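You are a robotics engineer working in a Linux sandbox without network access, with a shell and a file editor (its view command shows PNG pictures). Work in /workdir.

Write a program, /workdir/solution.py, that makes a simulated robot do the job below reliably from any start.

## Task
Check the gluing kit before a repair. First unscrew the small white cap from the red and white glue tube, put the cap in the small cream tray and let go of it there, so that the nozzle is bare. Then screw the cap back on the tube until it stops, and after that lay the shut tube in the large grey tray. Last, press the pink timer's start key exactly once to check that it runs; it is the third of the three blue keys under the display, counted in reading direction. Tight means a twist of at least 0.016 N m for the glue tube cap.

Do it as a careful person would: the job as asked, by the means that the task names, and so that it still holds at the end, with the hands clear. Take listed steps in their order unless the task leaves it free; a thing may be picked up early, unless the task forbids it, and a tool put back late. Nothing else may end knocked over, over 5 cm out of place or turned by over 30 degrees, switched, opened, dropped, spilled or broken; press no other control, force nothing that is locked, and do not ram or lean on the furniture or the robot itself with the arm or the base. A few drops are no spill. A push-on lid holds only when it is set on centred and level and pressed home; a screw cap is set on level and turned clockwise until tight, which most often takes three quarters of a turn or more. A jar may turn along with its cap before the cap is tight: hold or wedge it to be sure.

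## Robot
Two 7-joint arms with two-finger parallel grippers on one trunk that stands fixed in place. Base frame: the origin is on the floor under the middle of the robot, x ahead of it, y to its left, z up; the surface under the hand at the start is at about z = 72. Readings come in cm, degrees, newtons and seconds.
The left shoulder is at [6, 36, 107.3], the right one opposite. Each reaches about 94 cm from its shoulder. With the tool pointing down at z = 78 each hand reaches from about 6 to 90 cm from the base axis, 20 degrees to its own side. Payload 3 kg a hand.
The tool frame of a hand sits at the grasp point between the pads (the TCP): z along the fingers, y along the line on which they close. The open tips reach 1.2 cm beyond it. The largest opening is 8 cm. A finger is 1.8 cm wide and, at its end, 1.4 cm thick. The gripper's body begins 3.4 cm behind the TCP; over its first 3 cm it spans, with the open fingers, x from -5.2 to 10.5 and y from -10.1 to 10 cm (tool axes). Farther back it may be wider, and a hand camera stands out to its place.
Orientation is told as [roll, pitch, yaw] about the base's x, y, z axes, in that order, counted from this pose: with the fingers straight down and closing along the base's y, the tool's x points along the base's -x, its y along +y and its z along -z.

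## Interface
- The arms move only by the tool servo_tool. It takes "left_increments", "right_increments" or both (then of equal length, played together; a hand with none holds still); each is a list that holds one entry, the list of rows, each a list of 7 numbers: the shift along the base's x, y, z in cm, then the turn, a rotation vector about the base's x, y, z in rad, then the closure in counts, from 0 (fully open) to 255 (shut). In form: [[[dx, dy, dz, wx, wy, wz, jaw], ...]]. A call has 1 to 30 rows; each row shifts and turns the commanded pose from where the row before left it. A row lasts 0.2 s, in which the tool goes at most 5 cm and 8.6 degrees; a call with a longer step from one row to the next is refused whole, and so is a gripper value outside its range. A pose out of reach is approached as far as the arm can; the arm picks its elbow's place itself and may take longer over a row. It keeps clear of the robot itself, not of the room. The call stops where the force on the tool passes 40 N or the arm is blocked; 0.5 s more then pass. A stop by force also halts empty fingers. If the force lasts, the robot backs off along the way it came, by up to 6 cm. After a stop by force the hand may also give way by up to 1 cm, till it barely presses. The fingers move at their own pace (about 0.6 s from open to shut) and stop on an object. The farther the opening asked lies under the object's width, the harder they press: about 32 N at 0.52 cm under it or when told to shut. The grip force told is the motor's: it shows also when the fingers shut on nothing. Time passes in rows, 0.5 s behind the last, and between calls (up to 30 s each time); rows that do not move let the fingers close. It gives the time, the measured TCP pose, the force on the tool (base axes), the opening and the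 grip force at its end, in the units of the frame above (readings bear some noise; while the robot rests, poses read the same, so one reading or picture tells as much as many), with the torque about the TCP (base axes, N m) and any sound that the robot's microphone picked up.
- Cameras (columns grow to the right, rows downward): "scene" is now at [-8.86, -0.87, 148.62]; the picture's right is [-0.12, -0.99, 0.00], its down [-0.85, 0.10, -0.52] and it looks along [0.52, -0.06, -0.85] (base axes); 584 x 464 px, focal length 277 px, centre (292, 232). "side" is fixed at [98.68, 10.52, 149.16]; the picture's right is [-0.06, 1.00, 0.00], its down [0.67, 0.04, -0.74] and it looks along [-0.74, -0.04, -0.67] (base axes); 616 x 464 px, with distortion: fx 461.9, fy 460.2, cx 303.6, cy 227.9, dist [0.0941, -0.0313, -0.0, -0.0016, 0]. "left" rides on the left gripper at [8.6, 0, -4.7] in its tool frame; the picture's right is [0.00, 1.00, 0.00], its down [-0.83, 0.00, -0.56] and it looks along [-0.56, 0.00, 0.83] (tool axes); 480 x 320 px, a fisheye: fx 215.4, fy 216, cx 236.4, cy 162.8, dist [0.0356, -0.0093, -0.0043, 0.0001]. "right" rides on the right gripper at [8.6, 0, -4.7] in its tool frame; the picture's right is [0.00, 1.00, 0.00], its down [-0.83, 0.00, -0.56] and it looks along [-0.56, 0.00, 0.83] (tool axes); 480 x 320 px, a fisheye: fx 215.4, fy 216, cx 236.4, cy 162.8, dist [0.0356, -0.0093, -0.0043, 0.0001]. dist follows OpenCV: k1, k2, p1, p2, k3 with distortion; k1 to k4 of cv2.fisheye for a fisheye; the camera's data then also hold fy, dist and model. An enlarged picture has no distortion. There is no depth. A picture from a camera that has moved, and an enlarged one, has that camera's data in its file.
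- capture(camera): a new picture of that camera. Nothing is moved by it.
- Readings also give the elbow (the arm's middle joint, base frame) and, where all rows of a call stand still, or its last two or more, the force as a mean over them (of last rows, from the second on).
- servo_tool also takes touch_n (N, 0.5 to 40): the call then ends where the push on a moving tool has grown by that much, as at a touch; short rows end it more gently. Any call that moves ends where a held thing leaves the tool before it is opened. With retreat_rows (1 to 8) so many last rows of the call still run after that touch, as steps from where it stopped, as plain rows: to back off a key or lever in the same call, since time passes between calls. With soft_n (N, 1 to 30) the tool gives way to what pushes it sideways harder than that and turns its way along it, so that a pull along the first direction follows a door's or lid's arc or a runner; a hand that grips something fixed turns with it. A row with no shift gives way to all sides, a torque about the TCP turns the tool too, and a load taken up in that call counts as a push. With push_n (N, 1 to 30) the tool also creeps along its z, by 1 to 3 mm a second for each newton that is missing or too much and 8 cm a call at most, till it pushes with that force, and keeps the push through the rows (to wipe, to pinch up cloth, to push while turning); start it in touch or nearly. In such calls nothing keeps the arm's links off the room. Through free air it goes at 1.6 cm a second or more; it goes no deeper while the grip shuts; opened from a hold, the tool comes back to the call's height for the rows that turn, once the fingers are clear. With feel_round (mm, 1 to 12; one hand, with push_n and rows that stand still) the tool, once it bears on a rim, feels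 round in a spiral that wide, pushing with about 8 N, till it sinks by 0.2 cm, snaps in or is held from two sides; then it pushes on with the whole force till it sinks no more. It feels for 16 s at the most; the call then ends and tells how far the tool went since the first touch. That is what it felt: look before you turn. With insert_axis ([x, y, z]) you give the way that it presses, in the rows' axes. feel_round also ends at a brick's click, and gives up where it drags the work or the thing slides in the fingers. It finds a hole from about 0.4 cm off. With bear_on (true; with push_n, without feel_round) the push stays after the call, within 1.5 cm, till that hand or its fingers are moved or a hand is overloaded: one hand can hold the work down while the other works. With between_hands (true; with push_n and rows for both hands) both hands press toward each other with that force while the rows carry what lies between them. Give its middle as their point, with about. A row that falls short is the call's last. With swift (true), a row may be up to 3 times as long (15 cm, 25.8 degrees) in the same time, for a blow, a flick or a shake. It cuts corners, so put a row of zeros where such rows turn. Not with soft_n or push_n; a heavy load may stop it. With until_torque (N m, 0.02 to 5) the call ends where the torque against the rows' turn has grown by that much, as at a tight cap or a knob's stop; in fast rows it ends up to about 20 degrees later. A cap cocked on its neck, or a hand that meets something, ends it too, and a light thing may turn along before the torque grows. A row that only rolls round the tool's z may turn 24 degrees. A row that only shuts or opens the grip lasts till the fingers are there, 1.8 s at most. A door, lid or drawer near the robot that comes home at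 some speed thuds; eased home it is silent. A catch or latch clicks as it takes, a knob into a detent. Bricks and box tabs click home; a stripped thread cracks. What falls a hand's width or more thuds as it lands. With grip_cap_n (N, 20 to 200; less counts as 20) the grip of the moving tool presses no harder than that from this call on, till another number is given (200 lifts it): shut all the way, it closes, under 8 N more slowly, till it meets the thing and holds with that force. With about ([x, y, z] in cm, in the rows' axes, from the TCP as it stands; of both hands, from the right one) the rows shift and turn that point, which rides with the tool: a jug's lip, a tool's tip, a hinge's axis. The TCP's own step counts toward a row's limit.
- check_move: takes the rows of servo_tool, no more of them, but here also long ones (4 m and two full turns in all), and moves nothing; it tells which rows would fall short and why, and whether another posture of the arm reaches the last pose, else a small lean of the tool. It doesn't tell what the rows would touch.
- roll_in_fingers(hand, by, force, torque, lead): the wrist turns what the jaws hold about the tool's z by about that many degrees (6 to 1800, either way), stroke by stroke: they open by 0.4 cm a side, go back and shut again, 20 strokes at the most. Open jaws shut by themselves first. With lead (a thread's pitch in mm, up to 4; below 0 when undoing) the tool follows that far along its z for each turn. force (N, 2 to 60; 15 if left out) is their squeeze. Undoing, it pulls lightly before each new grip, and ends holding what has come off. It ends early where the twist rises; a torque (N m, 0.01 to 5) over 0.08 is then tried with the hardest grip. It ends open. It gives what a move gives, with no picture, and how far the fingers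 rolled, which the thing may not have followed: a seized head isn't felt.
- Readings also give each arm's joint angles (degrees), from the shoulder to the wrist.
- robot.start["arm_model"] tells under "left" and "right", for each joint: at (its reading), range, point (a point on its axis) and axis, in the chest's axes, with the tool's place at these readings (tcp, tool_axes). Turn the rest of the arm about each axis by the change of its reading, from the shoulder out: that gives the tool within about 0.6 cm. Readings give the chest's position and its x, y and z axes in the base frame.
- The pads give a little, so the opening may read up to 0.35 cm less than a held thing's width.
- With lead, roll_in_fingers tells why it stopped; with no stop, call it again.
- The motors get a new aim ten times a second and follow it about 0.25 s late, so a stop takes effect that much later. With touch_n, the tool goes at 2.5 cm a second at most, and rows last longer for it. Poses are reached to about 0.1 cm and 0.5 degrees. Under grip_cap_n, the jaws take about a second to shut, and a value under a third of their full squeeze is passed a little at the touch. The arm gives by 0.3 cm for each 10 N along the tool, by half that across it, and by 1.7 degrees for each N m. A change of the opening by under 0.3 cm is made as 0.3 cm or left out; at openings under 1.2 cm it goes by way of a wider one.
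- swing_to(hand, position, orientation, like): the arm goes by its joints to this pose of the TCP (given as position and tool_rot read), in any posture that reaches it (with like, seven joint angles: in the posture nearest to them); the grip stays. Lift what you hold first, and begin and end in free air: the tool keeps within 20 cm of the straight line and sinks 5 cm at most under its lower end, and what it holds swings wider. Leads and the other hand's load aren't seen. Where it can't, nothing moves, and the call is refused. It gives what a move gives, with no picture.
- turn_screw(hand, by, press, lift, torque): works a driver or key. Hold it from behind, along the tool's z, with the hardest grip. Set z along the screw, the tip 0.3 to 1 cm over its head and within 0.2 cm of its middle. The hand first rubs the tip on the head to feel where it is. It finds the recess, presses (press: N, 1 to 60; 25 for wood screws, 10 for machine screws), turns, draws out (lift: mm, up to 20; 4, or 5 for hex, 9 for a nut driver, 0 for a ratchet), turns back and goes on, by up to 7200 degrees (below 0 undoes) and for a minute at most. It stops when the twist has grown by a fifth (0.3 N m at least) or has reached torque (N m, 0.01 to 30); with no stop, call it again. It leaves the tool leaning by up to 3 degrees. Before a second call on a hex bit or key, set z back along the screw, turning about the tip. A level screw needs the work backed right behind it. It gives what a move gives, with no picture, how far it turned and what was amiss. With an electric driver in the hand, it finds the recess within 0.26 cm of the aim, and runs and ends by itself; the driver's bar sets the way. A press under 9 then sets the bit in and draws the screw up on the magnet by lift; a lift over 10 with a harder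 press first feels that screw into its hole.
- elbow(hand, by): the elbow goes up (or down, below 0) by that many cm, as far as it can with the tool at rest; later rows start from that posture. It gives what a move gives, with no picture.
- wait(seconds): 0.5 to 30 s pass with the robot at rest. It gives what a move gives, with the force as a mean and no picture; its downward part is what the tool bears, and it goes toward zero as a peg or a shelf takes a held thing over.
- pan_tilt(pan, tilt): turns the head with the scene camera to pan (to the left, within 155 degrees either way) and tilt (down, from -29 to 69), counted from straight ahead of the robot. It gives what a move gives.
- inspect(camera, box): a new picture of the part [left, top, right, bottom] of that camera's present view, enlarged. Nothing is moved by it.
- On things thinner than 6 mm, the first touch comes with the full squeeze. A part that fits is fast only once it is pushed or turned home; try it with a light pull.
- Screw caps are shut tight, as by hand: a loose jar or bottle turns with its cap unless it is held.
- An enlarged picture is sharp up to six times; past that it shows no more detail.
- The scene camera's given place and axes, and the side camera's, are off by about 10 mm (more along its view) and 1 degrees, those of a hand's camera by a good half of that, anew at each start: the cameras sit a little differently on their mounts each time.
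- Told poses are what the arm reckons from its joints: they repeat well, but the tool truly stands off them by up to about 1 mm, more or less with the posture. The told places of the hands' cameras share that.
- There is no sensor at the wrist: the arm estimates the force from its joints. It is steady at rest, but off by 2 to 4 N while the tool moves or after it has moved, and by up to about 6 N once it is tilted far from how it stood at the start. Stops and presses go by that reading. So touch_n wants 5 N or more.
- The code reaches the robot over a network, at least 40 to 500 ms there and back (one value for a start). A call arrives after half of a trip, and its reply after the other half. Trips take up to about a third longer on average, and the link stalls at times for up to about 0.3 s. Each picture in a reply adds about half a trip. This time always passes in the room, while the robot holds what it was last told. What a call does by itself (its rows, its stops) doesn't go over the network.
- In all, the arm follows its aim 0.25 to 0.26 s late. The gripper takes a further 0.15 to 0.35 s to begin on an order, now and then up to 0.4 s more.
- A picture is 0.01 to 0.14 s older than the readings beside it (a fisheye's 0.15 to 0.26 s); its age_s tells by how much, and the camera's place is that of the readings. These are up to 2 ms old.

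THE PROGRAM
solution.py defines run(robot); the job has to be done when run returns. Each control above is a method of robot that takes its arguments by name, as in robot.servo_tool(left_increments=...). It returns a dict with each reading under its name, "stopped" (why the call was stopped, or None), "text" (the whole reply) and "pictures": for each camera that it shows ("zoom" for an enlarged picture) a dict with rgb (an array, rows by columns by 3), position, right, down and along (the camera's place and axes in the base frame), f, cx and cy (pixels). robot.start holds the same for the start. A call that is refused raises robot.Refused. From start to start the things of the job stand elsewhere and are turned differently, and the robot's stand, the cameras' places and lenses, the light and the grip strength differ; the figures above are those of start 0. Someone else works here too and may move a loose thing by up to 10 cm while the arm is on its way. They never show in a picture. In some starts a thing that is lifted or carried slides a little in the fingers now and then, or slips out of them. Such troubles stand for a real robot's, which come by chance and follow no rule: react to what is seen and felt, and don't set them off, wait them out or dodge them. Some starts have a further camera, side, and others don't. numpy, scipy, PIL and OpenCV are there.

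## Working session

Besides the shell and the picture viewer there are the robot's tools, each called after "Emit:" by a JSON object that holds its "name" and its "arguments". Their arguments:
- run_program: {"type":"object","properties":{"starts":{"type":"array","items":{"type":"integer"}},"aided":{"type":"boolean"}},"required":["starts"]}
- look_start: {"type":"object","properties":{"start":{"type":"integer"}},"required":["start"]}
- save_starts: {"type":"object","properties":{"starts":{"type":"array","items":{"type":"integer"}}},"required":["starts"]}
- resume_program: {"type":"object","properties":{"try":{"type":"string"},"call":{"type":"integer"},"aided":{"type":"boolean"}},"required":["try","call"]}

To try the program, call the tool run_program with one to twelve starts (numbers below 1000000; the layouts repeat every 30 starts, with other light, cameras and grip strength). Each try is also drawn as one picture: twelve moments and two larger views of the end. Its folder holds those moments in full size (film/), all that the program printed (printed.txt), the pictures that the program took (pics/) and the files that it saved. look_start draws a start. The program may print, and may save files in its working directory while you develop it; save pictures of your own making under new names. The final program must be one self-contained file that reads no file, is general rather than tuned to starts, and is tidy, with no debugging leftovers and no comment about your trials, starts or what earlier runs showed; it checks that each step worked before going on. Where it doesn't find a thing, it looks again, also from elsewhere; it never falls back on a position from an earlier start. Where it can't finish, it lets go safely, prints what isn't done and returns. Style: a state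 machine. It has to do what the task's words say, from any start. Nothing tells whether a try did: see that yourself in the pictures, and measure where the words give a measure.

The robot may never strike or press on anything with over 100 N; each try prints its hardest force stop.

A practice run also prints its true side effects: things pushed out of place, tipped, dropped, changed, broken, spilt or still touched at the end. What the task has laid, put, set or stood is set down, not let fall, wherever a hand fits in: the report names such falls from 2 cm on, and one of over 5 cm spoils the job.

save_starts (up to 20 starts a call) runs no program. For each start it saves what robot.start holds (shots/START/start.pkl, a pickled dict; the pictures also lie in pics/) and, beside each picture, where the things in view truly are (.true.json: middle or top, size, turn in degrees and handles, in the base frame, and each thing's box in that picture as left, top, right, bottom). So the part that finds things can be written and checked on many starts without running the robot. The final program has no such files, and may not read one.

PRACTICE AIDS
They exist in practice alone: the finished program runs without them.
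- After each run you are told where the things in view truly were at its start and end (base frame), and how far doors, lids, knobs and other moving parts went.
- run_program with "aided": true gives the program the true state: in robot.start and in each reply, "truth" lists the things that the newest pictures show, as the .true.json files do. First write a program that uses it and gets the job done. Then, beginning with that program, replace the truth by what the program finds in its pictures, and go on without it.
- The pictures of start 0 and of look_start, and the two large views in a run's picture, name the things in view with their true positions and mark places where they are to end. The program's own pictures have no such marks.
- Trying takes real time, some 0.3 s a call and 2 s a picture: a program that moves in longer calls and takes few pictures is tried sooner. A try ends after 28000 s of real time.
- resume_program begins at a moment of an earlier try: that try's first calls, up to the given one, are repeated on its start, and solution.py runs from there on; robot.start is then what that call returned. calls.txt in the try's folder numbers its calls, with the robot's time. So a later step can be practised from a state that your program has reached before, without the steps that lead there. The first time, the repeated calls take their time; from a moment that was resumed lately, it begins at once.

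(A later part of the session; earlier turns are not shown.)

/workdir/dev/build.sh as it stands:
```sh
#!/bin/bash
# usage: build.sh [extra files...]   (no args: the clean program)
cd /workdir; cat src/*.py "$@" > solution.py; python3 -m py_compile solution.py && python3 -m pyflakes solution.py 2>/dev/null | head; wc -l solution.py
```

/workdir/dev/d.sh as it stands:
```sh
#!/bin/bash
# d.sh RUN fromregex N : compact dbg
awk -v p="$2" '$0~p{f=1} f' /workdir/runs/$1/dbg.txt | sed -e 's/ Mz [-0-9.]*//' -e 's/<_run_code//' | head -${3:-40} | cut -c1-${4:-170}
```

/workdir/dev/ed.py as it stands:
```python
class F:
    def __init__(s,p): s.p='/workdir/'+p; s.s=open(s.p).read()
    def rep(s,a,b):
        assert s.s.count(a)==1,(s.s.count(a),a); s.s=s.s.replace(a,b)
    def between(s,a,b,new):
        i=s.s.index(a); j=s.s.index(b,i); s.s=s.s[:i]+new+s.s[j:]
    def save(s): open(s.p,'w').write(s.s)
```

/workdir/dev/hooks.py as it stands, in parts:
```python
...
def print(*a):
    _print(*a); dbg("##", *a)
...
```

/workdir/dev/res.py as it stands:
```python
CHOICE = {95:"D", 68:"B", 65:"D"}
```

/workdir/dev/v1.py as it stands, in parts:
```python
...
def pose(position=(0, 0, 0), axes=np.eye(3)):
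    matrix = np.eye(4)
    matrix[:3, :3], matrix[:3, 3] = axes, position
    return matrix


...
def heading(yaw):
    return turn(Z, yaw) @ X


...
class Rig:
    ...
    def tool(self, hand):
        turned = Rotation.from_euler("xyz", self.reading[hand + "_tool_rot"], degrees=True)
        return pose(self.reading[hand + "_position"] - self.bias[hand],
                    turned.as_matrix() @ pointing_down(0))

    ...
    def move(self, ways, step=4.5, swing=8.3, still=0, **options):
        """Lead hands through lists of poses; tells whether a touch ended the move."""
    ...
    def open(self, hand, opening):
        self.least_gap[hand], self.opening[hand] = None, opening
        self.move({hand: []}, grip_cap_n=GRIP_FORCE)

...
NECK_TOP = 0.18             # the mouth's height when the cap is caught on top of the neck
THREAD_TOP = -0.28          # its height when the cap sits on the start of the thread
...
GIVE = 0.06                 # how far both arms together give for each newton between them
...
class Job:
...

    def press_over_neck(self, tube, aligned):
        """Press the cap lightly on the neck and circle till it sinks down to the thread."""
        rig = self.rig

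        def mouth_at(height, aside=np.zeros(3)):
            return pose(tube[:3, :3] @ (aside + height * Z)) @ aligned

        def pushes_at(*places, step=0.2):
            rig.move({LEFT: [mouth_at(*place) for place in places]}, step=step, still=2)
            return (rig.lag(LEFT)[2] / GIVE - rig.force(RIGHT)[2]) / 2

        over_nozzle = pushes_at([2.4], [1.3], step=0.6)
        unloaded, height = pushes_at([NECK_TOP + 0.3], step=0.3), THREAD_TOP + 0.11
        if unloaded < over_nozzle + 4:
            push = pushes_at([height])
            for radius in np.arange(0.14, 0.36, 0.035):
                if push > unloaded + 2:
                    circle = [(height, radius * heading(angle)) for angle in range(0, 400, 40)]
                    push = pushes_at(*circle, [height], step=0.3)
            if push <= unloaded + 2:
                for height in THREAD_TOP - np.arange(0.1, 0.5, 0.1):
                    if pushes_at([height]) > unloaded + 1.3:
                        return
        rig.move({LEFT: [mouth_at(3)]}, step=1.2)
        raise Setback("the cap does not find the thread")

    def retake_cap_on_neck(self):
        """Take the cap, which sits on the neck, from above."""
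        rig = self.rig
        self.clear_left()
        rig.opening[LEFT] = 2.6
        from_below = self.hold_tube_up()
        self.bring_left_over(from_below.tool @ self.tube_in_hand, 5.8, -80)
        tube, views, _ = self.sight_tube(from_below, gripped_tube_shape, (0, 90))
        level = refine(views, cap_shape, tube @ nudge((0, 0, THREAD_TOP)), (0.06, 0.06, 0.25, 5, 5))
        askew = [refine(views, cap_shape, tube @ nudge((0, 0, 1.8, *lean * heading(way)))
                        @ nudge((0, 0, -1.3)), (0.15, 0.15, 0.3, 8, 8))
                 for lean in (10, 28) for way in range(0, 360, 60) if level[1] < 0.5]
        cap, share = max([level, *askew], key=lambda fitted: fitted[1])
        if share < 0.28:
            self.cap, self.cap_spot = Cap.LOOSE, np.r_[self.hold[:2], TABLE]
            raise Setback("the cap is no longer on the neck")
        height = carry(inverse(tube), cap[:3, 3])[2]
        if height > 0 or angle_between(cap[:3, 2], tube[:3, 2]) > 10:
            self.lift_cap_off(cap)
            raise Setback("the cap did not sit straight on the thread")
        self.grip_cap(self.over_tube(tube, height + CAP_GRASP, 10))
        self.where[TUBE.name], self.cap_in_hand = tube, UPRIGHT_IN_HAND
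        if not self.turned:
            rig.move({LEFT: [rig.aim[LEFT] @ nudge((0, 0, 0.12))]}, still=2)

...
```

Emit:
{"name": "run_program", "arguments": {"starts": [100,102,104,106,108,110]}}

```text
start 100: the program ran to its end; ended at 225 s after 132 calls; force stops 0; side effects: none; picture: runs/025_start100/film.png
truly, at the start (base frame, cm): glue tube middle [43.0, 4.9, 72.8], turned -90.0 degrees; glue tube cap middle [36.8, 4.8, 73.3], turned -90.0 degrees; screw tray top [50.4, -8.7, 72.2], turned 22.0 degrees; scrap tray top [52.2, -38.7, 72.5], turned 95.0 degrees; timer start key middle [55.4, 25.0, 74.3], slid to -0.0 (shut 0.0, open 0.2); timer second key middle [55.4, 27.0, 74.3], slid to -0.0 (shut 0.0, open 0.2); pink kitchen timer middle [58.0, 27.0, 74.3], turned -90.0 degrees; timer minute key middle [55.4, 29.0, 74.3], slid to -0.0 (shut 0.0, open 0.2); scrap tray middle [52.1, -38.7, 74.7], turned 95.0 degrees; soldering iron plug middle [78.8, 18.0, 76.5], turned -86.0 degrees; test lamp plug middle [78.4, 23.0, 76.5], turned -86.0 degrees; test lamp cord middle [73.2, 31.9, 74.7]; power strip middle [79.1, 14.2, 73.6], turned -86.0 degrees; power strip switch middle [79.6, 6.8, 75.4], turned to -0.0 degrees (shut 0.0, open 24.0); screw tray middle [50.4, -8.7, 72.9], turned 22.0 degrees; blue mains tester middle [66.5, -47.6, 72.7], turned -87.0 degrees
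truly, at the end (base frame, cm): glue tube middle [52.2, -39.5, 73.3], turned -176.0 degrees; glue tube cap middle [51.8, -33.4, 73.8], turned 4.0 degrees; screw tray top [50.4, -8.7, 72.2], turned 22.0 degrees; scrap tray top [52.2, -38.7, 72.5], turned 95.0 degrees; timer start key middle [55.4, 25.0, 74.3], slid to -0.0 (shut 0.0, open 0.2); timer minute key middle [55.4, 29.0, 74.3], slid to -0.0 (shut 0.0, open 0.2); timer second key middle [55.4, 27.0, 74.3], slid to -0.0 (shut 0.0, open 0.2); pink kitchen timer middle [58.0, 27.0, 74.3], turned -90.0 degrees; scrap tray middle [52.1, -38.7, 74.7], turned 95.0 degrees; test lamp cord middle [73.2, 31.9, 74.7]; test lamp holder middle [77.0, 50.0, 75.1], turned -90.0 degrees; test lamp plug middle [78.4, 23.0, 76.5], turned -86.0 degrees; screw tray middle [50.4, -8.7, 72.9], turned 22.0 degrees; blue mains tester middle [66.5, -47.6, 72.7], turned -87.0 degrees; soldering iron plug middle [78.8, 18.0, 76.5], turned -86.0 degrees
truly, parts that move: timer start key slides from 0 (shut) to 2 (open) mm: -0 at the start, -0 to 1.5 on the way, -0 at the end; timer second key slides from 0 (shut) to 2 (open) mm: -0 at the start, -0 to -0 on the way, -0 at the end; timer minute key slides from 0 (shut) to 2 (open) mm: -0 at the start, -0 to -0 on the way, -0 at the end; power strip switch turns from 0 (shut) to 24 (open) degrees: -0 at the start, -0 to -0 on the way, -0 at the end; blue notebook cover turns from 0 (shut) to 180 (open) degrees: -0 at the start, -0 to -0 on the way, -0 at the end; yellow notebook cover turns from 0 (shut) to 180 (open) degrees: -0 at the start, -0 to -0 on the way, -0 at the end
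0 s: SURVEY
10 s: FETCH_TUBE
26 s: UNSCREW
  the cap is off and the nozzle is bare
73 s: STOW_CAP
  the cap rests in the cream tray
94 s: FETCH_CAP
102 s: SEAT_CAP
124 s: TIGHTEN
  the cap is at its stop after 511 degrees
188 s: LAY_TUBE
207 s: PRESS_START
  the start key clicked
The job is done.

start 102: the program ran to its end; ended at 261 s after 131 calls; force stops 0; side effects: none; picture: runs/025_start102/film.png
truly, at the start (base frame, cm): glue tube middle [48.0, 9.9, 72.8], turned -90.0 degrees; glue tube cap middle [41.8, 9.8, 73.3], turned -90.0 degrees; screw tray top [55.5, -15.3, 72.2], turned -175.0 degrees; scrap tray top [51.3, -35.3, 72.2], turned 91.0 degrees; timer start key middle [60.4, 30.0, 74.3], slid to -0.0 (shut 0.0, open 0.2); timer second key middle [60.4, 32.0, 74.3], slid to -0.0 (shut 0.0, open 0.2); pink kitchen timer middle [63.0, 32.0, 74.3], turned -90.0 degrees; timer minute key middle [60.4, 34.0, 74.3], slid to -0.0 (shut 0.0, open 0.2); scrap tray middle [51.3, -35.3, 74.5], turned 91.0 degrees; test lamp cord middle [78.2, 36.9, 74.7]; blue mains tester middle [71.5, -42.6, 72.7], turned -87.0 degrees; screw tray middle [55.5, -15.3, 72.9], turned -175.0 degrees; test lamp plug middle [83.4, 28.0, 76.5], turned -86.0 degrees; soldering iron plug middle [83.8, 23.0, 76.5], turned -86.0 degrees; blue notebook cover middle [80.6, -26.4, 72.5], turned to -0.0 degrees (shut 0.0, open 180.0); blue notebook middle [80.6, -26.5, 72.2], turned -72.0 degrees
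truly, at the end (base frame, cm): glue tube middle [50.9, -35.8, 73.1], turned -180.0 degrees; glue tube cap middle [50.8, -29.7, 73.6], turned 1.0 degrees; screw tray top [55.5, -15.3, 72.2], turned -175.0 degrees; scrap tray top [51.3, -35.3, 72.2], turned 91.0 degrees; timer start key middle [60.4, 30.0, 74.3], slid to -0.0 (shut 0.0, open 0.2); timer minute key middle [60.4, 34.0, 74.3], slid to -0.0 (shut 0.0, open 0.2); timer second key middle [60.4, 32.0, 74.3], slid to -0.0 (shut 0.0, open 0.2); pink kitchen timer middle [63.0, 32.0, 74.3], turned -90.0 degrees; scrap tray middle [51.3, -35.3, 74.5], turned 91.0 degrees; test lamp cord middle [78.2, 36.9, 74.7]; test lamp plug middle [83.4, 28.0, 76.5], turned -86.0 degrees; screw tray middle [55.5, -15.3, 72.9], turned -175.0 degrees; soldering iron plug middle [83.8, 23.0, 76.5], turned -86.0 degrees; test lamp holder middle [82.0, 55.0, 75.1], turned -90.0 degrees; power strip middle [84.1, 19.2, 73.6], turned -86.0 degrees; blue mains tester middle [71.5, -42.6, 72.7], turned -87.0 degrees
truly, parts that move: timer start key slides from 0 (shut) to 2 (open) mm: -0 at the start, -0 to 1.4 on the way, -0 at the end; timer second key slides from 0 (shut) to 2 (open) mm: -0 at the start, -0 to -0 on the way, -0 at the end; timer minute key slides from 0 (shut) to 2 (open) mm: -0 at the start, -0 to -0 on the way, -0 at the end; blue notebook cover turns from 0 (shut) to 180 (open) degrees: -0 at the start, -0 to -0 on the way, -0 at the end; power strip switch turns from 0 (shut) to 24 (open) degrees: -0 at the start, -0 to -0 on the way, -0 at the end; yellow notebook cover turns from 0 (shut) to 180 (open) degrees: -0 at the start, -0 to -0 on the way, -0 at the end
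0 s: SURVEY
11 s: FETCH_TUBE
32 s: UNSCREW
  the cap is off and the nozzle is bare
86 s: STOW_CAP
  the cap rests in the cream tray
114 s: FETCH_CAP
122 s: SEAT_CAP
151 s: TIGHTEN
  the cap is at its stop after 532 degrees
219 s: LAY_TUBE
242 s: PRESS_START
  the start key clicked
The job is done.

start 104: the program ran to its end; ended at 260 s after 132 calls; force stops 0; side effects: none; picture: runs/025_start104/film.png
truly, at the start (base frame, cm): glue tube middle [53.0, 9.9, 72.8], turned -90.0 degrees; glue tube cap middle [46.8, 9.8, 73.3], turned -90.0 degrees; screw tray top [63.1, -7.3, 72.2], turned -26.0 degrees; scrap tray top [63.1, -32.3, 72.5], turned -88.0 degrees; timer start key middle [65.4, 30.0, 74.3], slid to -0.0 (shut 0.0, open 0.2); scrap tray middle [63.0, -32.3, 74.8], turned -88.0 degrees; timer minute key middle [65.4, 34.0, 74.3], slid to -0.0 (shut 0.0, open 0.2); timer second key middle [65.4, 32.0, 74.3], slid to -0.0 (shut 0.0, open 0.2); pink kitchen timer middle [68.0, 32.0, 74.3], turned -90.0 degrees; screw tray middle [63.1, -7.3, 72.9], turned -26.0 degrees; test lamp cord middle [83.2, 36.9, 74.7]; blue mains tester middle [76.5, -42.6, 72.7], turned -87.0 degrees; test lamp plug middle [88.4, 28.0, 76.5], turned -86.0 degrees; soldering iron plug middle [88.8, 23.0, 76.5], turned -86.0 degrees; blue notebook cover middle [85.5, -26.4, 72.5], turned to -0.0 degrees (shut 0.0, open 180.0); blue notebook middle [85.6, -26.5, 72.2], turned -72.0 degrees
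truly, at the end (base frame, cm): glue tube middle [63.3, -33.3, 73.3], turned -178.0 degrees; glue tube cap middle [63.0, -27.1, 73.8], turned 2.0 degrees; screw tray top [63.1, -7.3, 72.2], turned -26.0 degrees; scrap tray top [63.1, -32.3, 72.5], turned -88.0 degrees; timer start key middle [65.4, 30.0, 74.3], slid to -0.0 (shut 0.0, open 0.2); timer minute key middle [65.4, 34.0, 74.3], slid to -0.0 (shut 0.0, open 0.2); timer second key middle [65.4, 32.0, 74.3], slid to -0.0 (shut 0.0, open 0.2); pink kitchen timer middle [68.0, 32.0, 74.3], turned -90.0 degrees; test lamp cord middle [83.2, 36.9, 74.7]; test lamp plug middle [88.4, 28.0, 76.5], turned -86.0 degrees; scrap tray middle [63.0, -32.3, 74.8], turned -88.0 degrees; soldering iron plug middle [88.8, 23.0, 76.5], turned -86.0 degrees; test lamp holder middle [87.0, 55.0, 75.1], turned -90.0 degrees; power strip middle [89.1, 19.2, 73.6], turned -86.0 degrees
truly, parts that move: timer start key slides from 0 (shut) to 2 (open) mm: -0 at the start, -0 to 1.5 on the way, -0 at the end; timer minute key slides from 0 (shut) to 2 (open) mm: -0 at the start, -0 to -0 on the way, -0 at the end; timer second key slides from 0 (shut) to 2 (open) mm: -0 at the start, -0 to -0 on the way, -0 at the end; blue notebook cover turns from 0 (shut) to 180 (open) degrees: -0 at the start, -0 to -0 on the way, -0 at the end; power strip switch turns from 0 (shut) to 24 (open) degrees: -0 at the start, -0 to -0 on the way, -0 at the end; yellow notebook cover turns from 0 (shut) to 180 (open) degrees: -0 at the start, -0 to -0 on the way, -0 at the end
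0 s: SURVEY
11 s: FETCH_TUBE
30 s: UNSCREW
  the cap is off and the nozzle is bare
85 s: STOW_CAP
  the cap rests in the cream tray
112 s: FETCH_CAP
122 s: SEAT_CAP
152 s: TIGHTEN
  the cap is at its stop after 532 degrees
218 s: LAY_TUBE
241 s: PRESS_START
  the start key clicked
The job is done.

start 106: the program ran to its end; ended at 232 s after 139 calls; force stops 0; side effects: none; picture: runs/025_start106/film.png
truly, at the start (base frame, cm): glue tube middle [43.0, 9.9, 72.8], turned -90.0 degrees; glue tube cap middle [36.8, 9.8, 73.3], turned -90.0 degrees; screw tray top [51.3, -0.1, 72.2], turned -165.0 degrees; scrap tray top [46.3, -20.9, 72.2], turned 89.0 degrees; timer start key middle [55.4, 30.0, 74.3], slid to -0.0 (shut 0.0, open 0.2); timer minute key middle [55.4, 34.0, 74.3], slid to -0.0 (shut 0.0, open 0.2); timer second key middle [55.4, 32.0, 74.3], slid to -0.0 (shut 0.0, open 0.2); pink kitchen timer middle [58.0, 32.0, 74.3], turned -90.0 degrees; test lamp cord middle [73.2, 36.9, 74.7]; scrap tray middle [46.3, -20.9, 74.5], turned 89.0 degrees; screw tray middle [51.3, -0.1, 72.9], turned -165.0 degrees; test lamp plug middle [78.4, 28.0, 76.5], turned -86.0 degrees; soldering iron plug middle [78.8, 23.0, 76.5], turned -86.0 degrees; power strip middle [79.1, 19.2, 73.6], turned -86.0 degrees; test lamp holder middle [77.0, 55.0, 75.1], turned -90.0 degrees; power strip switch middle [79.6, 11.8, 75.4], turned to -0.0 degrees (shut 0.0, open 24.0)
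truly, at the end (base frame, cm): glue tube middle [46.6, -21.1, 73.1], turned 178.0 degrees; glue tube cap middle [46.7, -15.0, 73.6], turned -2.0 degrees; screw tray top [51.3, -0.1, 72.2], turned -165.0 degrees; scrap tray top [46.3, -20.9, 72.2], turned 89.0 degrees; timer start key middle [55.5, 30.0, 74.3], slid to -0.0 (shut 0.0, open 0.2); timer minute key middle [55.5, 34.0, 74.3], slid to -0.0 (shut 0.0, open 0.2); timer second key middle [55.5, 32.0, 74.3], slid to -0.0 (shut 0.0, open 0.2); pink kitchen timer middle [58.1, 32.0, 74.3], turned -90.0 degrees; test lamp cord middle [73.2, 36.9, 74.7]; scrap tray middle [46.3, -20.9, 74.5], turned 89.0 degrees; test lamp plug middle [78.4, 28.0, 76.5], turned -86.0 degrees; soldering iron plug middle [78.8, 23.0, 76.5], turned -86.0 degrees; test lamp holder middle [77.0, 55.0, 75.1], turned -90.0 degrees; blue mains tester middle [66.5, -42.6, 72.7], turned -87.0 degrees; power strip middle [79.1, 19.2, 73.6], turned -86.0 degrees
truly, parts that move: timer start key slides from 0 (shut) to 2 (open) mm: -0 at the start, -0 to 1.5 on the way, -0 at the end; timer minute key slides from 0 (shut) to 2 (open) mm: -0 at the start, -0 to -0 on the way, -0 at the end; timer second key slides from 0 (shut) to 2 (open) mm: -0 at the start, -0 to -0 on the way, -0 at the end; power strip switch turns from 0 (shut) to 24 (open) degrees: -0 at the start, -0 to -0 on the way, -0 at the end; blue notebook cover turns from 0 (shut) to 180 (open) degrees: -0 at the start, -0 to -0 on the way, -0 at the end; yellow notebook cover turns from 0 (shut) to 180 (open) degrees: -0 at the start, -0 to -0 on the way, -0 at the end
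0 s: SURVEY
8 s: FETCH_TUBE
23 s: UNSCREW
  the cap is off and the nozzle is bare
68 s: STOW_CAP
  the cap rests in the cream tray
90 s: FETCH_CAP
96 s: SEAT_CAP
136 s: TIGHTEN
  the cap is at its stop after 541 degrees
198 s: LAY_TUBE
216 s: PRESS_START
  the start key clicked
The job is done.

start 108: the program ran to its end; ended at 245 s after 136 calls; force stops 0; side effects: none; picture: runs/025_start108/film.png
truly, at the start (base frame, cm): glue tube middle [48.0, 9.9, 72.8], turned -90.0 degrees; glue tube cap middle [41.8, 9.8, 73.3], turned -90.0 degrees; screw tray top [61.5, -3.1, 72.2], turned -86.0 degrees; scrap tray top [51.8, -24.3, 72.2], turned 84.0 degrees; timer start key middle [60.4, 30.0, 74.3], slid to -0.0 (shut 0.0, open 0.2); screw tray middle [61.5, -3.1, 72.9], turned -86.0 degrees; timer second key middle [60.4, 32.0, 74.3], slid to -0.0 (shut 0.0, open 0.2); timer minute key middle [60.4, 34.0, 74.3], slid to -0.0 (shut 0.0, open 0.2); pink kitchen timer middle [63.0, 32.0, 74.3], turned -90.0 degrees; scrap tray middle [51.8, -24.3, 74.5], turned 84.0 degrees; blue notebook cover middle [80.6, -26.4, 72.5], turned to -0.0 degrees (shut 0.0, open 180.0); blue notebook middle [80.6, -26.5, 72.2], turned -72.0 degrees; red-ringed circuit board middle [88.5, -5.1, 72.7], turned -84.0 degrees; blue mains tester middle [71.5, -42.6, 72.7], turned -87.0 degrees; power strip switch middle [84.6, 11.8, 75.4], turned to -0.0 degrees (shut 0.0, open 24.0)
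truly, at the end (base frame, cm): glue tube middle [51.7, -24.8, 73.1], turned 175.0 degrees; glue tube cap middle [52.1, -18.7, 73.6], turned 3.0 degrees; screw tray top [61.5, -3.1, 72.2], turned -86.0 degrees; scrap tray top [51.8, -24.3, 72.2], turned 84.0 degrees; timer start key middle [60.5, 30.0, 74.3], slid to -0.0 (shut 0.0, open 0.2); timer minute key middle [60.5, 34.0, 74.3], slid to -0.0 (shut 0.0, open 0.2); timer second key middle [60.5, 32.0, 74.3], slid to -0.0 (shut 0.0, open 0.2); pink kitchen timer middle [63.1, 32.0, 74.3], turned -90.0 degrees; test lamp cord middle [78.2, 36.9, 74.7]; scrap tray middle [51.8, -24.3, 74.5], turned 84.0 degrees; test lamp plug middle [83.4, 28.0, 76.5], turned -86.0 degrees; soldering iron plug middle [83.8, 23.0, 76.5], turned -86.0 degrees; test lamp holder middle [82.0, 55.0, 75.1], turned -90.0 degrees; power strip middle [84.1, 19.2, 73.6], turned -86.0 degrees; blue mains tester middle [71.5, -42.6, 72.7], turned -87.0 degrees
truly, parts that move: timer start key slides from 0 (shut) to 2 (open) mm: -0 at the start, -0 to 1.5 on the way, -0 at the end; timer second key slides from 0 (shut) to 2 (open) mm: -0 at the start, -0 to -0 on the way, -0 at the end; timer minute key slides from 0 (shut) to 2 (open) mm: -0 at the start, -0 to -0 on the way, -0 at the end; blue notebook cover turns from 0 (shut) to 180 (open) degrees: -0 at the start, -0 to -0 on the way, -0 at the end; power strip switch turns from 0 (shut) to 24 (open) degrees: -0 at the start, -0 to -0 on the way, -0 at the end; yellow notebook cover turns from 0 (shut) to 180 (open) degrees: -0 at the start, -0 to -0 on the way, -0 at the end
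0 s: SURVEY
9 s: FETCH_TUBE
27 s: UNSCREW
  the cap is off and the nozzle is bare
79 s: STOW_CAP
  the cap rests in the cream tray
107 s: FETCH_CAP
116 s: SEAT_CAP
140 s: TIGHTEN
  the cap is at its stop after 532 degrees
206 s: LAY_TUBE
227 s: PRESS_START
  the start key clicked
The job is done.

start 110: the program ran to its end; ended at 235 s after 132 calls; force stops 0; side effects: none; picture: runs/025_start110/film.png
truly, at the start (base frame, cm): glue tube middle [48.0, 4.9, 72.8], turned -90.0 degrees; glue tube cap middle [41.8, 4.8, 73.3], turned -90.0 degrees; screw tray top [66.7, 4.1, 72.2], turned -79.0 degrees; scrap tray top [49.6, -29.6, 72.2], turned -78.0 degrees; timer start key middle [60.4, 25.0, 74.3], slid to -0.0 (shut 0.0, open 0.2); timer second key middle [60.4, 27.0, 74.3], slid to -0.0 (shut 0.0, open 0.2); timer minute key middle [60.4, 29.0, 74.3], slid to -0.0 (shut 0.0, open 0.2); pink kitchen timer middle [63.0, 27.0, 74.3], turned -90.0 degrees; scrap tray middle [49.6, -29.6, 74.5], turned -78.0 degrees; blue mains tester middle [71.5, -47.6, 72.7], turned -87.0 degrees; screw tray middle [66.7, 4.1, 72.9], turned -79.0 degrees; blue notebook cover middle [80.5, -31.4, 72.5], turned to -0.0 degrees (shut 0.0, open 180.0); blue notebook middle [80.6, -31.5, 72.2], turned -72.0 degrees; test lamp cord middle [78.2, 31.9, 74.7]; test lamp plug middle [83.4, 23.0, 76.5], turned -86.0 degrees; soldering iron plug middle [83.8, 18.0, 76.5], turned -86.0 degrees
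truly, at the end (base frame, cm): glue tube middle [49.7, -29.9, 73.1], turned -170.0 degrees; glue tube cap middle [48.6, -23.9, 73.6], turned 10.0 degrees; screw tray top [66.7, 4.1, 72.2], turned -79.0 degrees; scrap tray top [49.6, -29.6, 72.2], turned -78.0 degrees; timer start key middle [60.4, 25.0, 74.3], slid to -0.0 (shut 0.0, open 0.2); timer minute key middle [60.4, 29.0, 74.3], slid to -0.0 (shut 0.0, open 0.2); timer second key middle [60.4, 27.0, 74.3], slid to -0.0 (shut 0.0, open 0.2); pink kitchen timer middle [63.0, 27.0, 74.3], turned -90.0 degrees; scrap tray middle [49.6, -29.6, 74.5], turned -78.0 degrees; test lamp cord middle [78.2, 31.9, 74.7]; test lamp holder middle [82.0, 50.0, 75.1], turned -90.0 degrees; test lamp plug middle [83.4, 23.0, 76.5], turned -86.0 degrees; soldering iron plug middle [83.8, 18.0, 76.5], turned -86.0 degrees; blue mains tester middle [71.5, -47.6, 72.7], turned -87.0 degrees; power strip middle [84.1, 14.2, 73.6], turned -86.0 degrees
truly, parts that move: timer start key slides from 0 (shut) to 2 (open) mm: -0 at the start, -0 to 1.5 on the way, -0 at the end; timer second key slides from 0 (shut) to 2 (open) mm: -0 at the start, -0 to -0 on the way, -0 at the end; timer minute key slides from 0 (shut) to 2 (open) mm: -0 at the start, -0 to -0 on the way, -0 at the end; blue notebook cover turns from 0 (shut) to 180 (open) degrees: -0 at the start, -0 to -0 on the way, -0 at the end; power strip switch turns from 0 (shut) to 24 (open) degrees: -0 at the start, -0 to -0 on the way, -0 at the end; yellow notebook cover turns from 0 (shut) to 180 (open) degrees: -0 at the start, -0 to -0 on the way, -0 at the end
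0 s: SURVEY
10 s: FETCH_TUBE
28 s: UNSCREW
  the cap is off and the nozzle is bare
78 s: STOW_CAP
  the cap rests in the cream tray
100 s: FETCH_CAP
108 s: SEAT_CAP
130 s: TIGHTEN
  the cap is at its stop after 532 degrees
194 s: LAY_TUBE
214 s: PRESS_START
  the start key clicked
The job is done.
```

```bash
cd /workdir && cmp solution.py dev/v1.py && ls runs/025_start106 runs/025_start106/film | head -40 && sed -n '/^7[0-9]/,/^9[6-9]/p' runs/025_start106/calls.txt | cut -c1-130 | head -32
```

```text
runs/025_start106:
calls.txt
film
film.png
pics
printed.txt
solution.py

runs/025_start106/film:
00_0s.png
01_22s.png
02_35s.png
03_54s.png
04_68s.png
05_85s.png
06_96s.png
07_116s.png
08_131s.png
09_181s.png
10_204s.png
11_232s.png
70 96.0 s servo_tool
71 97.2 s servo_tool
72 100.6 s servo_tool
73 102.7 s servo_tool
74 102.8 s inspect
75 104.3 s servo_tool
76 104.3 s inspect
77 104.5 s inspect
78 105.7 s servo_tool
79 107.3 s servo_tool
80 107.3 s inspect
81 109.0 s servo_tool
82 109.0 s inspect
83 110.1 s servo_tool
84 110.2 s inspect
85 110.3 s inspect
86 112.3 s servo_tool
87 113.8 s servo_tool
88 115.6 s servo_tool
89 118.8 s servo_tool
90 121.9 s servo_tool
91 125.1 s servo_tool
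92 128.3 s servo_tool
93 131.5 s servo_tool
94 135.0 s servo_tool
95 136.4 s servo_tool
96 143.0 s servo_tool
```

View /workdir/runs/025_start100/film.png

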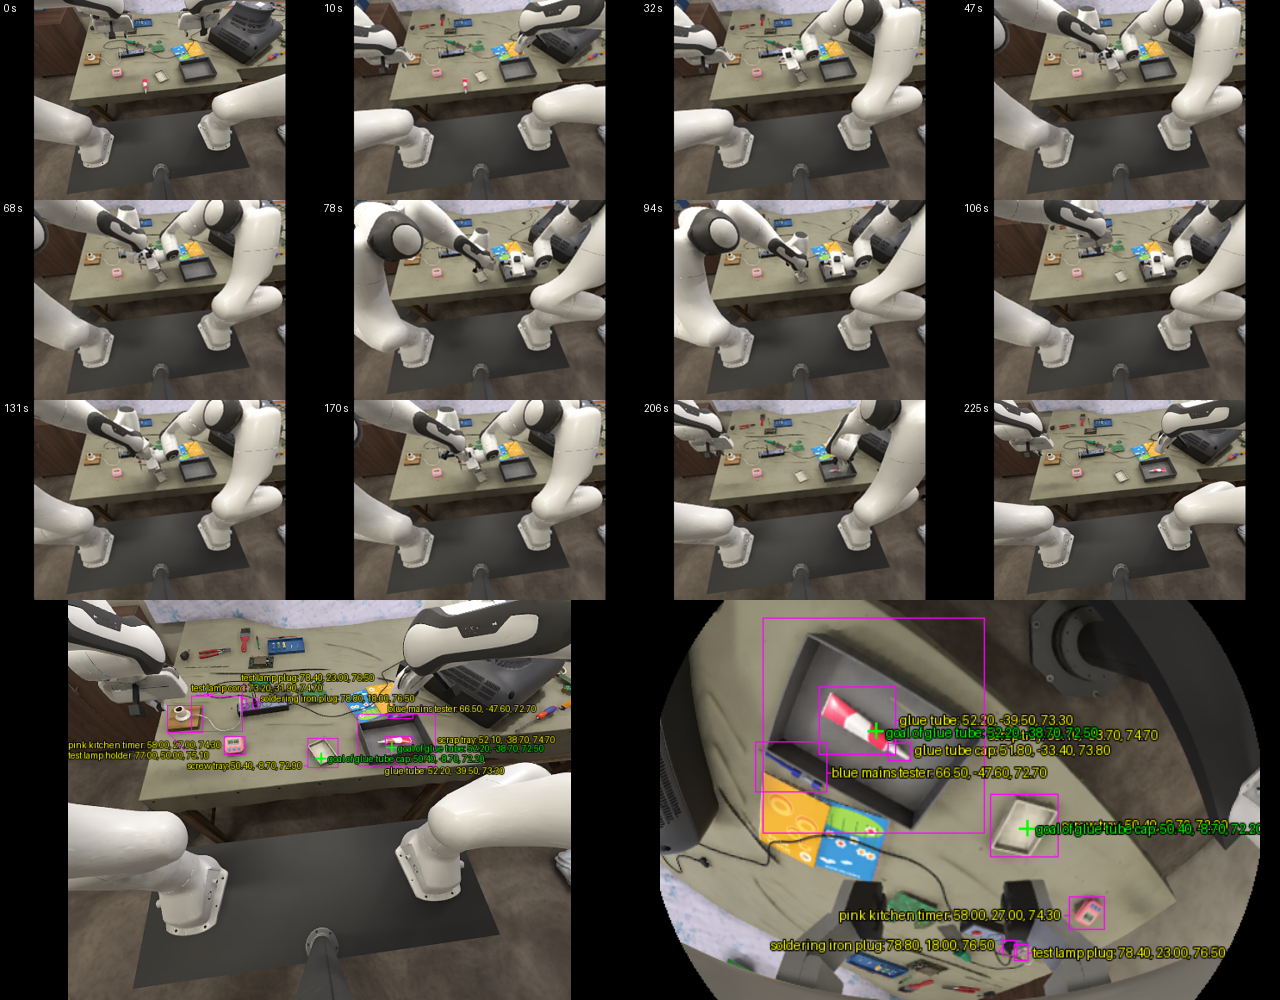

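```bash
cd /workdir && echo 'CHOICE = {}' > dev/res.py; dev/build.sh dev/hooks.py dev/res.py
```

```text
1803 solution.py
```

Emit:
{"name": "run_program", "arguments": {"starts": [106], "aided": true}}

```text
start 106: the program ran to its end; ended at 231 s after 138 calls; force stops 0; side effects: none; picture: runs/026_start106/film.png
truly, at the start (base frame, cm): glue tube middle [43.0, 9.9, 72.8], turned -90.0 degrees; glue tube cap middle [36.8, 9.8, 73.3], turned -90.0 degrees; screw tray top [51.3, -0.1, 72.2], turned -165.0 degrees; scrap tray top [46.3, -20.9, 72.2], turned 89.0 degrees; timer start key middle [55.4, 30.0, 74.3], slid to -0.0 (shut 0.0, open 0.2); timer minute key middle [55.4, 34.0, 74.3], slid to -0.0 (shut 0.0, open 0.2); timer second key middle [55.4, 32.0, 74.3], slid to -0.0 (shut 0.0, open 0.2); pink kitchen timer middle [58.0, 32.0, 74.3], turned -90.0 degrees; test lamp cord middle [73.2, 36.9, 74.7]; scrap tray middle [46.3, -20.9, 74.5], turned 89.0 degrees; screw tray middle [51.3, -0.1, 72.9], turned -165.0 degrees; test lamp plug middle [78.4, 28.0, 76.5], turned -86.0 degrees; soldering iron plug middle [78.8, 23.0, 76.5], turned -86.0 degrees; power strip middle [79.1, 19.2, 73.6], turned -86.0 degrees; test lamp holder middle [77.0, 55.0, 75.1], turned -90.0 degrees; power strip switch middle [79.6, 11.8, 75.4], turned to -0.0 degrees (shut 0.0, open 24.0)
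truly, at the end (base frame, cm): glue tube middle [46.8, -21.2, 73.1], turned 178.0 degrees; glue tube cap middle [47.1, -15.1, 73.6], turned -1.0 degrees; screw tray top [51.3, -0.1, 72.2], turned -165.0 degrees; scrap tray top [46.3, -20.9, 72.2], turned 89.0 degrees; timer start key middle [55.4, 30.0, 74.3], slid to -0.0 (shut 0.0, open 0.2); timer minute key middle [55.4, 34.0, 74.3], slid to -0.0 (shut 0.0, open 0.2); timer second key middle [55.4, 32.0, 74.3], slid to -0.0 (shut 0.0, open 0.2); pink kitchen timer middle [58.0, 32.0, 74.3], turned -90.0 degrees; test lamp cord middle [73.2, 36.9, 74.7]; scrap tray middle [46.3, -20.9, 74.5], turned 89.0 degrees; test lamp plug middle [78.4, 28.0, 76.5], turned -86.0 degrees; soldering iron plug middle [78.8, 23.0, 76.5], turned -86.0 degrees; test lamp holder middle [77.0, 55.0, 75.1], turned -90.0 degrees; blue mains tester middle [66.5, -42.6, 72.7], turned -87.0 degrees; power strip middle [79.1, 19.2, 73.6], turned -86.0 degrees
truly, parts that move: timer start key slides from 0 (shut) to 2 (open) mm: -0 at the start, -0 to 1.5 on the way, -0 at the end; timer minute key slides from 0 (shut) to 2 (open) mm: -0 at the start, -0 to -0 on the way, -0 at the end; timer second key slides from 0 (shut) to 2 (open) mm: -0 at the start, -0 to -0 on the way, -0 at the end; power strip switch turns from 0 (shut) to 24 (open) degrees: -0 at the start, -0 to -0 on the way, -0 at the end; blue notebook cover turns from 0 (shut) to 180 (open) degrees: -0 at the start, -0 to -0 on the way, -0 at the end; yellow notebook cover turns from 0 (shut) to 180 (open) degrees: -0 at the start, -0 to -0 on the way, -0 at the end
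0 s: SURVEY
8 s: FETCH_TUBE
23 s: UNSCREW
  the cap is off and the nozzle is bare
68 s: STOW_CAP
  the cap rests in the cream tray
89 s: FETCH_CAP
96 s: SEAT_CAP
136 s: TIGHTEN
  the cap is at its stop after 541 degrees
198 s: LAY_TUBE
216 s: PRESS_START
  the start key clicked
The job is done.
```

```bash
cd /workdir && cp solution.py dev/dev_last.py; dev/d.sh 026_start106 "96 s: SEAT" 44 235
```

```text
## 96 s: SEAT_CAP
71 96.6 shift<rise L L [51.13  0.29 81.02] y-105 j-49 g 1.14 F [-0.7 -0.5 -0.3] | R [ 49.  -16.6  89. ] j-164 g 2.34 F [-6.2 -5.1  1.5]  
72 99.9 go<seat_cap L L [53.51  6.05 99.51] y10 j44 g 1.14 F [ 0.5 -0.9  0.4] | R [ 49.  -16.6  89. ] j-164 g 2.34 F [-6.4 -5.   1.7]  
73 101.9 hold_tube_up<seat_cap R L [53.52  6.08 99.49] y10 j44 g 1.14 F [ 0.3 -0.5  0.6] | R [53.5  6.1 89. ] j-154 g 2.34 F [-5.3 -4.8  0.5]  
74 pic 19 right look<measure_grip tube [53.3, 6.4, 86.8] t1 y-176.0  cap [53.5, 6.0, 99.5] t0 y-170.0
   fit 23 measure_grip<hold_tube_up pics [19] v [-0.    0.01 -0.   -0.15 -0.21 -1.24] sh [0.65]
75 103.5 show_cap<seat_cap L L [45.53  8.68 96.91] y10 j44 g 1.14 F [-0.6 -0.4 -0.6] | R [53.5  6.  89. ] j-154 g 2.34 F [-6.1 -4.7  1.4]  
76 pic 20 left look<show_cap tube [53.4, 6.4, 86.7] t1 y-176.0  cap [45.5, 8.6, 97.0] t0 y-170.0
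   fit 24 measure_held_cap<show_cap pics [20] v [-0.06 -0.01  0.01 -0.03 -1.45] sh [0.59]
   fit 25 measure_held_cap<show_cap pics [20] v [-0.08 -0.01 -0.   -0.15 -1.92] sh [0.6]
77 pic 21 right look<show_cap tube [53.4, 6.4, 86.7] t1 y-176.0  cap [45.5, 8.6, 97.0] t0 y-170.0
78 104.9 bring_left_over<seat_cap L L [53.58  6.54 96.42] y10 j44 g 1.14 F [ 0.3 -1.5 -0.5] | R [53.5  6.  88.9] j-154 g 2.34 F [-5.9 -4.1  2.1]  
79 106.5 spin<sight_tube L L [53.59  6.49 96.44] y-80 j-45 g 1.14 F [ 0.  -1.3  0.5] | R [53.5  6.  88.9] j-154 g 2.34 F [-5.8 -4.3  1.5]  
80 pic 22 left look<sight_tube tube [53.4, 6.4, 86.7] t1 y-176.0  cap [53.6, 6.4, 96.5] t1 y100.0
81 108.2 spin<sight_tube L L [53.56  6.47 96.44] y10 j44 g 1.14 F [ 0.  -1.1  0.4] | R [53.5  6.  88.9] j-154 g 2.34 F [-6.1 -4.2  2. ]  
82 pic 23 left look<sight_tube tube [53.4, 6.4, 86.7] t1 y-176.0  cap [53.5, 6.4, 96.5] t1 y-171.0
   fit 26 sight_tube<seat_cap pics [19, 22, 23] v [-0.08 -0.09 -0.06  0.44  0.16  0.48 -0.04  0.08 -0.06] sh [0.47 0.63 0.66 0.41 0.62]
83 109.4 seat_cap L L [53.39  6.51 96.4 ] y10 j44 g 1.14 F [-0.2 -0.4  0.6] | R [53.5  6.  88.9] j-154 g 2.34 F [-5.7 -4.4  1.6]  
84 pic 24 left look<sight_cap_and_neck tube [53.4, 6.4, 86.7] t1 y-176.0  cap [53.4, 6.4, 96.5] t1 y-170.0
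85 pic 25 right look<sight_cap_and_neck tube [53.4, 6.4, 86.7] t1 y-176.0  cap [53.4, 6.4, 96.5] t1 y-170.0
   fit 27 sight_cap_and_neck<seat_cap pics [19, 21, 24, 25] v [-0.08  0.08 -0.12 -0.41 -0.14 -0.54  0.03 -0.16  0.18  0.    0.02  0.06  0.4   2.35] sh [0.63 0.65 0.63 0.68 0.59 0.32 0.65]
86 111.7 pushes_at<press_over_neck L L [53.42  6.66 94.52] y10 j44 g 1.14 F [ 0.2 -0.1  0.5] | R [53.5  6.  88.9] j-154 g 2.34 F [-5.8 -4.2  1.8]  
87 113.2 pushes_at<press_over_neck L L [53.42  6.67 93.67] y10 j45 g 1.14 F [0.3 0.5 0.4] | R [53.5  6.  88.9] j-154 g 2.34 F [-5.8 -4.2  1.8]  
88 115.0 pushes_at<press_over_neck L L [53.5   6.61 93.42] y10 j44 g 1.14 F [-0.3  1.   8.5] | R [53.5  6.  88.8] j-154 g 2.34 F [-5.4 -4.7 -6.3]  
89 118.2 pushes_at<press_over_neck L L [53.47  6.6  93.44] y10 j45 g 1.14 F [-0.2 -0.4  8.6] | R [53.5  6.  88.8] j-154 g 2.34 F [-5.4 -3.3 -6.7]  
90 121.3 pushes_at<press_over_neck L L [53.47  6.6  93.44] y10 j45 g 1.14 F [-0.3 -0.8  8.4] | R [53.5  6.  88.8] j-154 g 2.34 F [-5.4 -4.  -7.2]  
91 124.5 pushes_at<press_over_neck L L [53.47  6.57 93.42] y10 j45 g 1.14 F [-0.9 -1.8  7.8] | R [53.5  6.  88.8] j-154 g 2.34 F [-4.8 -3.5 -7. ]  
92 127.7 pushes_at<press_over_neck L L [53.51  6.52 93.4 ] y10 j45 g 1.14 F [-1.1 -2.5  6.6] | R [53.5  6.  88.8] j-154 g 2.34 F [-4.7 -3.2 -6. ]  
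93 130.8 pushes_at<press_over_neck L L [53.5   6.52 93.4 ] y10 j45 g 1.14 F [-1.2 -2.5  5.4] | R [53.5  6.1 88.9] j-154 g 2.34 F [-3.8 -3.3 -5.4]  
94 134.4 pushes_at<press_over_neck L L [53.45  6.63 93.06] y10 j45 g 1.14 F [ 1.1 -1.7 -1. ] | R [53.5  6.1 89. ] j-154 g 2.32 F [-6.5 -4.3  0.9]  
95 135.8 pushes_at<press_over_neck L L [53.45  6.63 92.99] y10 j45 g 1.14 F [ 0.4 -2.4  2.4] | R [53.5  6.1 88.9] j-154 g 2.32 F [-5.4 -3.4 -2.5]  
STATE TIGHTEN call 95
## 136 s: TIGHTEN
96 142.4 start_thread<tighten L L [53.5   6.56 92.84] y138 j-177 g 1.14 F [-3.  -0.8  4. ] | R [53.5  6.  88.9] j-154 g 2.34 F [-2.8 -4.4 -3.7]  
97 143.1 start_thread<tighten L L [53.5   6.56 92.85] y138 j-177 g 1.14 F [-2.8 -0.8  3.8] | R [53.5  6.  88.9] j-154 g 2.34 F [-2.8 -4.4 -3.7]  
98 144.3 cap_is_caught<start_thread L L [53.47  6.57 92.97] y138 j-177 g 1.14 F [-1.9 -0.4 -0.1] | R [53.5  6.1 89. ] j-154 g 2.32 F [-4.4 -4.6 -0.4]  
99 145.5 cap_is_caught<start_thread L L [53.46  6.57 93.09] y138 j-177 g 1.14 F [-1.4  0.4 -5.6] | R [53.5  6.  89.1] j-154 g 2.32 F [-4.9 -5.5  4.6]  
100 146.3 cap_is_caught<start_thread L L [53.49  6.51 92.84] y138 j-177 g 1.14 F [-3.3  0.4  1.1] | R [53.5  6.  88.9] j-154 g 2.34 F [-3.4 -5.  -1.1]  
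101 147.3 open<start_thread L L [53.52  6.57 92.77] y138 j-177 g 2.34 F [-1.8  0.7  0.2] | R [53.5  6.1 89. ] j-154 g 2.32 F [-4.8 -5.3 -0. ]  
102 148.1 start_thread<tighten L L [53.52  6.65 92.91] y138 j-177 g 2.34 F [-0.9  0.6 -0.2] | R [53.5  6.  89. ] j-154 g 2.32 F [-5.4 -5.4  0.6]  
103 148.8 open<fresh_grip L L [53.51  6.64 92.91] y138 j-177 g 2.34 F [-1.1  0.7 -0.3] | R [53.5  6.  89. ] j-154 g 2.32 F [-5.5 -5.3  0.7]  
104 151.8 spin<fresh_grip L L [53.53  6.69 92.9 ] y18 j53 g 2.34 F [-0.1  0.2  0. ] | R [53.5  6.1 89. ] j-154 g 2.32 F [-5.5 -5.   0.4]  
105 153.4 open<grasp L L [53.51  6.63 92.92] y18 j53 g 1.14 F [-0.4 -0.3 -0.3] | R [53.5  6.1 89. ] j-154 g 2.32 F [-5.6 -5.2  0.4]  
106 158.2 spin<tighten L L [53.41  6.63 92.78] y160 j-157 g 1.14 F [-1.6 -0.4  0.5] | R [53.5  6.  89. ] j-154 g 2.34 F [-3.7 -5.2 -0.1]  
```

```bash
cd /workdir && python3 - <<'E'
import glob,re
for p in sorted(glob.glob('runs/0[12]*/dbg.txt')):
    if int(p[5:8])<13: continue
    rows=[l for l in open(p) if 'press_over_neck' in l and ' L [' in l]
    if not rows: continue
    out=[]
    for l in rows:
        v=re.findall(r'\[([^\]]*)\]',l); 
        fl=float(v[1].split()[2]); fr=float(v[3].split()[2]); out.append((fl-fr)/2)
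    print(p[5:-8], ' '.join('%.0f'%(x-out[0]) for x in out))
E
```

```text
019_start30 0 7 7 8 7 -1 2
019_start33 0 -1 2
019_start41 0 1 2 3
019_start56 0 5 6 4 -0 1
022_start61 0 4 -1 0
022_start62 0 -0 3
022_start64 0 0 4
022_start66 0 -1 1
023_start68 0 11 8 9 7 6 3 2 4
023_start69 0 6 0 4
023_start70 0 -1 -0 1
023_start94 0 5 6 5 6 6 -1 1 3
024_start63 0 0 -2 1 2
024_start65 0 -1 -1 0 3
024_start68 0 0 -0 2
024_start95 0 0 0 0 1
026_start106 0 -0 8 8 8 8 7 6 -0 3
```

```bash
cd /workdir && cat > /tmp/e4.py <<'E'
import sys; sys.path.insert(0,'/workdir/dev')
from ed import F
f=F('src/f_job.py')
f.between('''        unloaded, height = pushes_at([NECK_TOP''','''        rig.move({LEFT: [mouth_at(3)]}''','''        unloaded, over_thread = pushes_at([NECK_TOP + 0.3], step=0.3), THREAD_TOP + 0.11
        if unloaded < over_nozzle + 4:
            push = pushes_at([over_thread]) - unloaded
            for radius in np.arange(0.12, 0.31, 0.03):
                if push > 2:
                    light = over_thread + max(push - 3, 0) * GIVE       # else friction holds it
                    circle = [(light, radius * heading(angle)) for angle in range(0, 560, 40)]
                    push = pushes_at([light], *circle, [light], [over_thread], step=0.3) - unloaded
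            if push <= 2:
                for height in THREAD_TOP - np.arange(0.1, 0.5, 0.1):
                    if pushes_at([height]) > unloaded + 1.3:
                        return
''')
f.save()
E
python3 /tmp/e4.py
python3 - <<'E'
s=open('/workdir/dev/v1.py').read()
i=s.index('    def press_over_neck'); j=s.index('    def retake_cap_on_neck')
old='class Old:\n'+s[i:j]
open('/workdir/dev/exp_seat.py','w').write(old+'''
_new = Job.press_over_neck
class Stop(Exception): pass
def _exp(self, tube, aligned):
    rig = self.rig
    for r, a in ((0, 0), (0.1, 0), (0.1, 120), (0.1, 240), (0.18, 60), (0.18, 180), (0.18, 300)):
        res = []
        for name, fn in (("old", Old.press_over_neck), ("new", _new)):
            n0 = rig.robot.n
            try:
                fn(self, tube, pose(r * heading(a)) @ aligned); ok = "in"
                at = rig.tool(LEFT)[:3, 3] - aligned[:3, 3]
                rig.move({LEFT: [pose(2.4 * Z) @ aligned]}, step=0.6)
            except Setback as e:
                ok = "FAIL"; at = None
            res.append(f"{name} {ok} calls {rig.robot.n - n0} {at}")
        print(r, a, " | ".join(res))
    raise Stop
Job.press_over_neck = _exp
''')
E
echo 'RESUME=("026_start106",70)' > dev/res.py; grep "STATE SEAT" runs/026_start106/dbg.txt; dev/build.sh dev/hooks.py dev/res.py dev/exp_seat.py
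```

```text
STATE SEAT_CAP call 70
1850 solution.py
```

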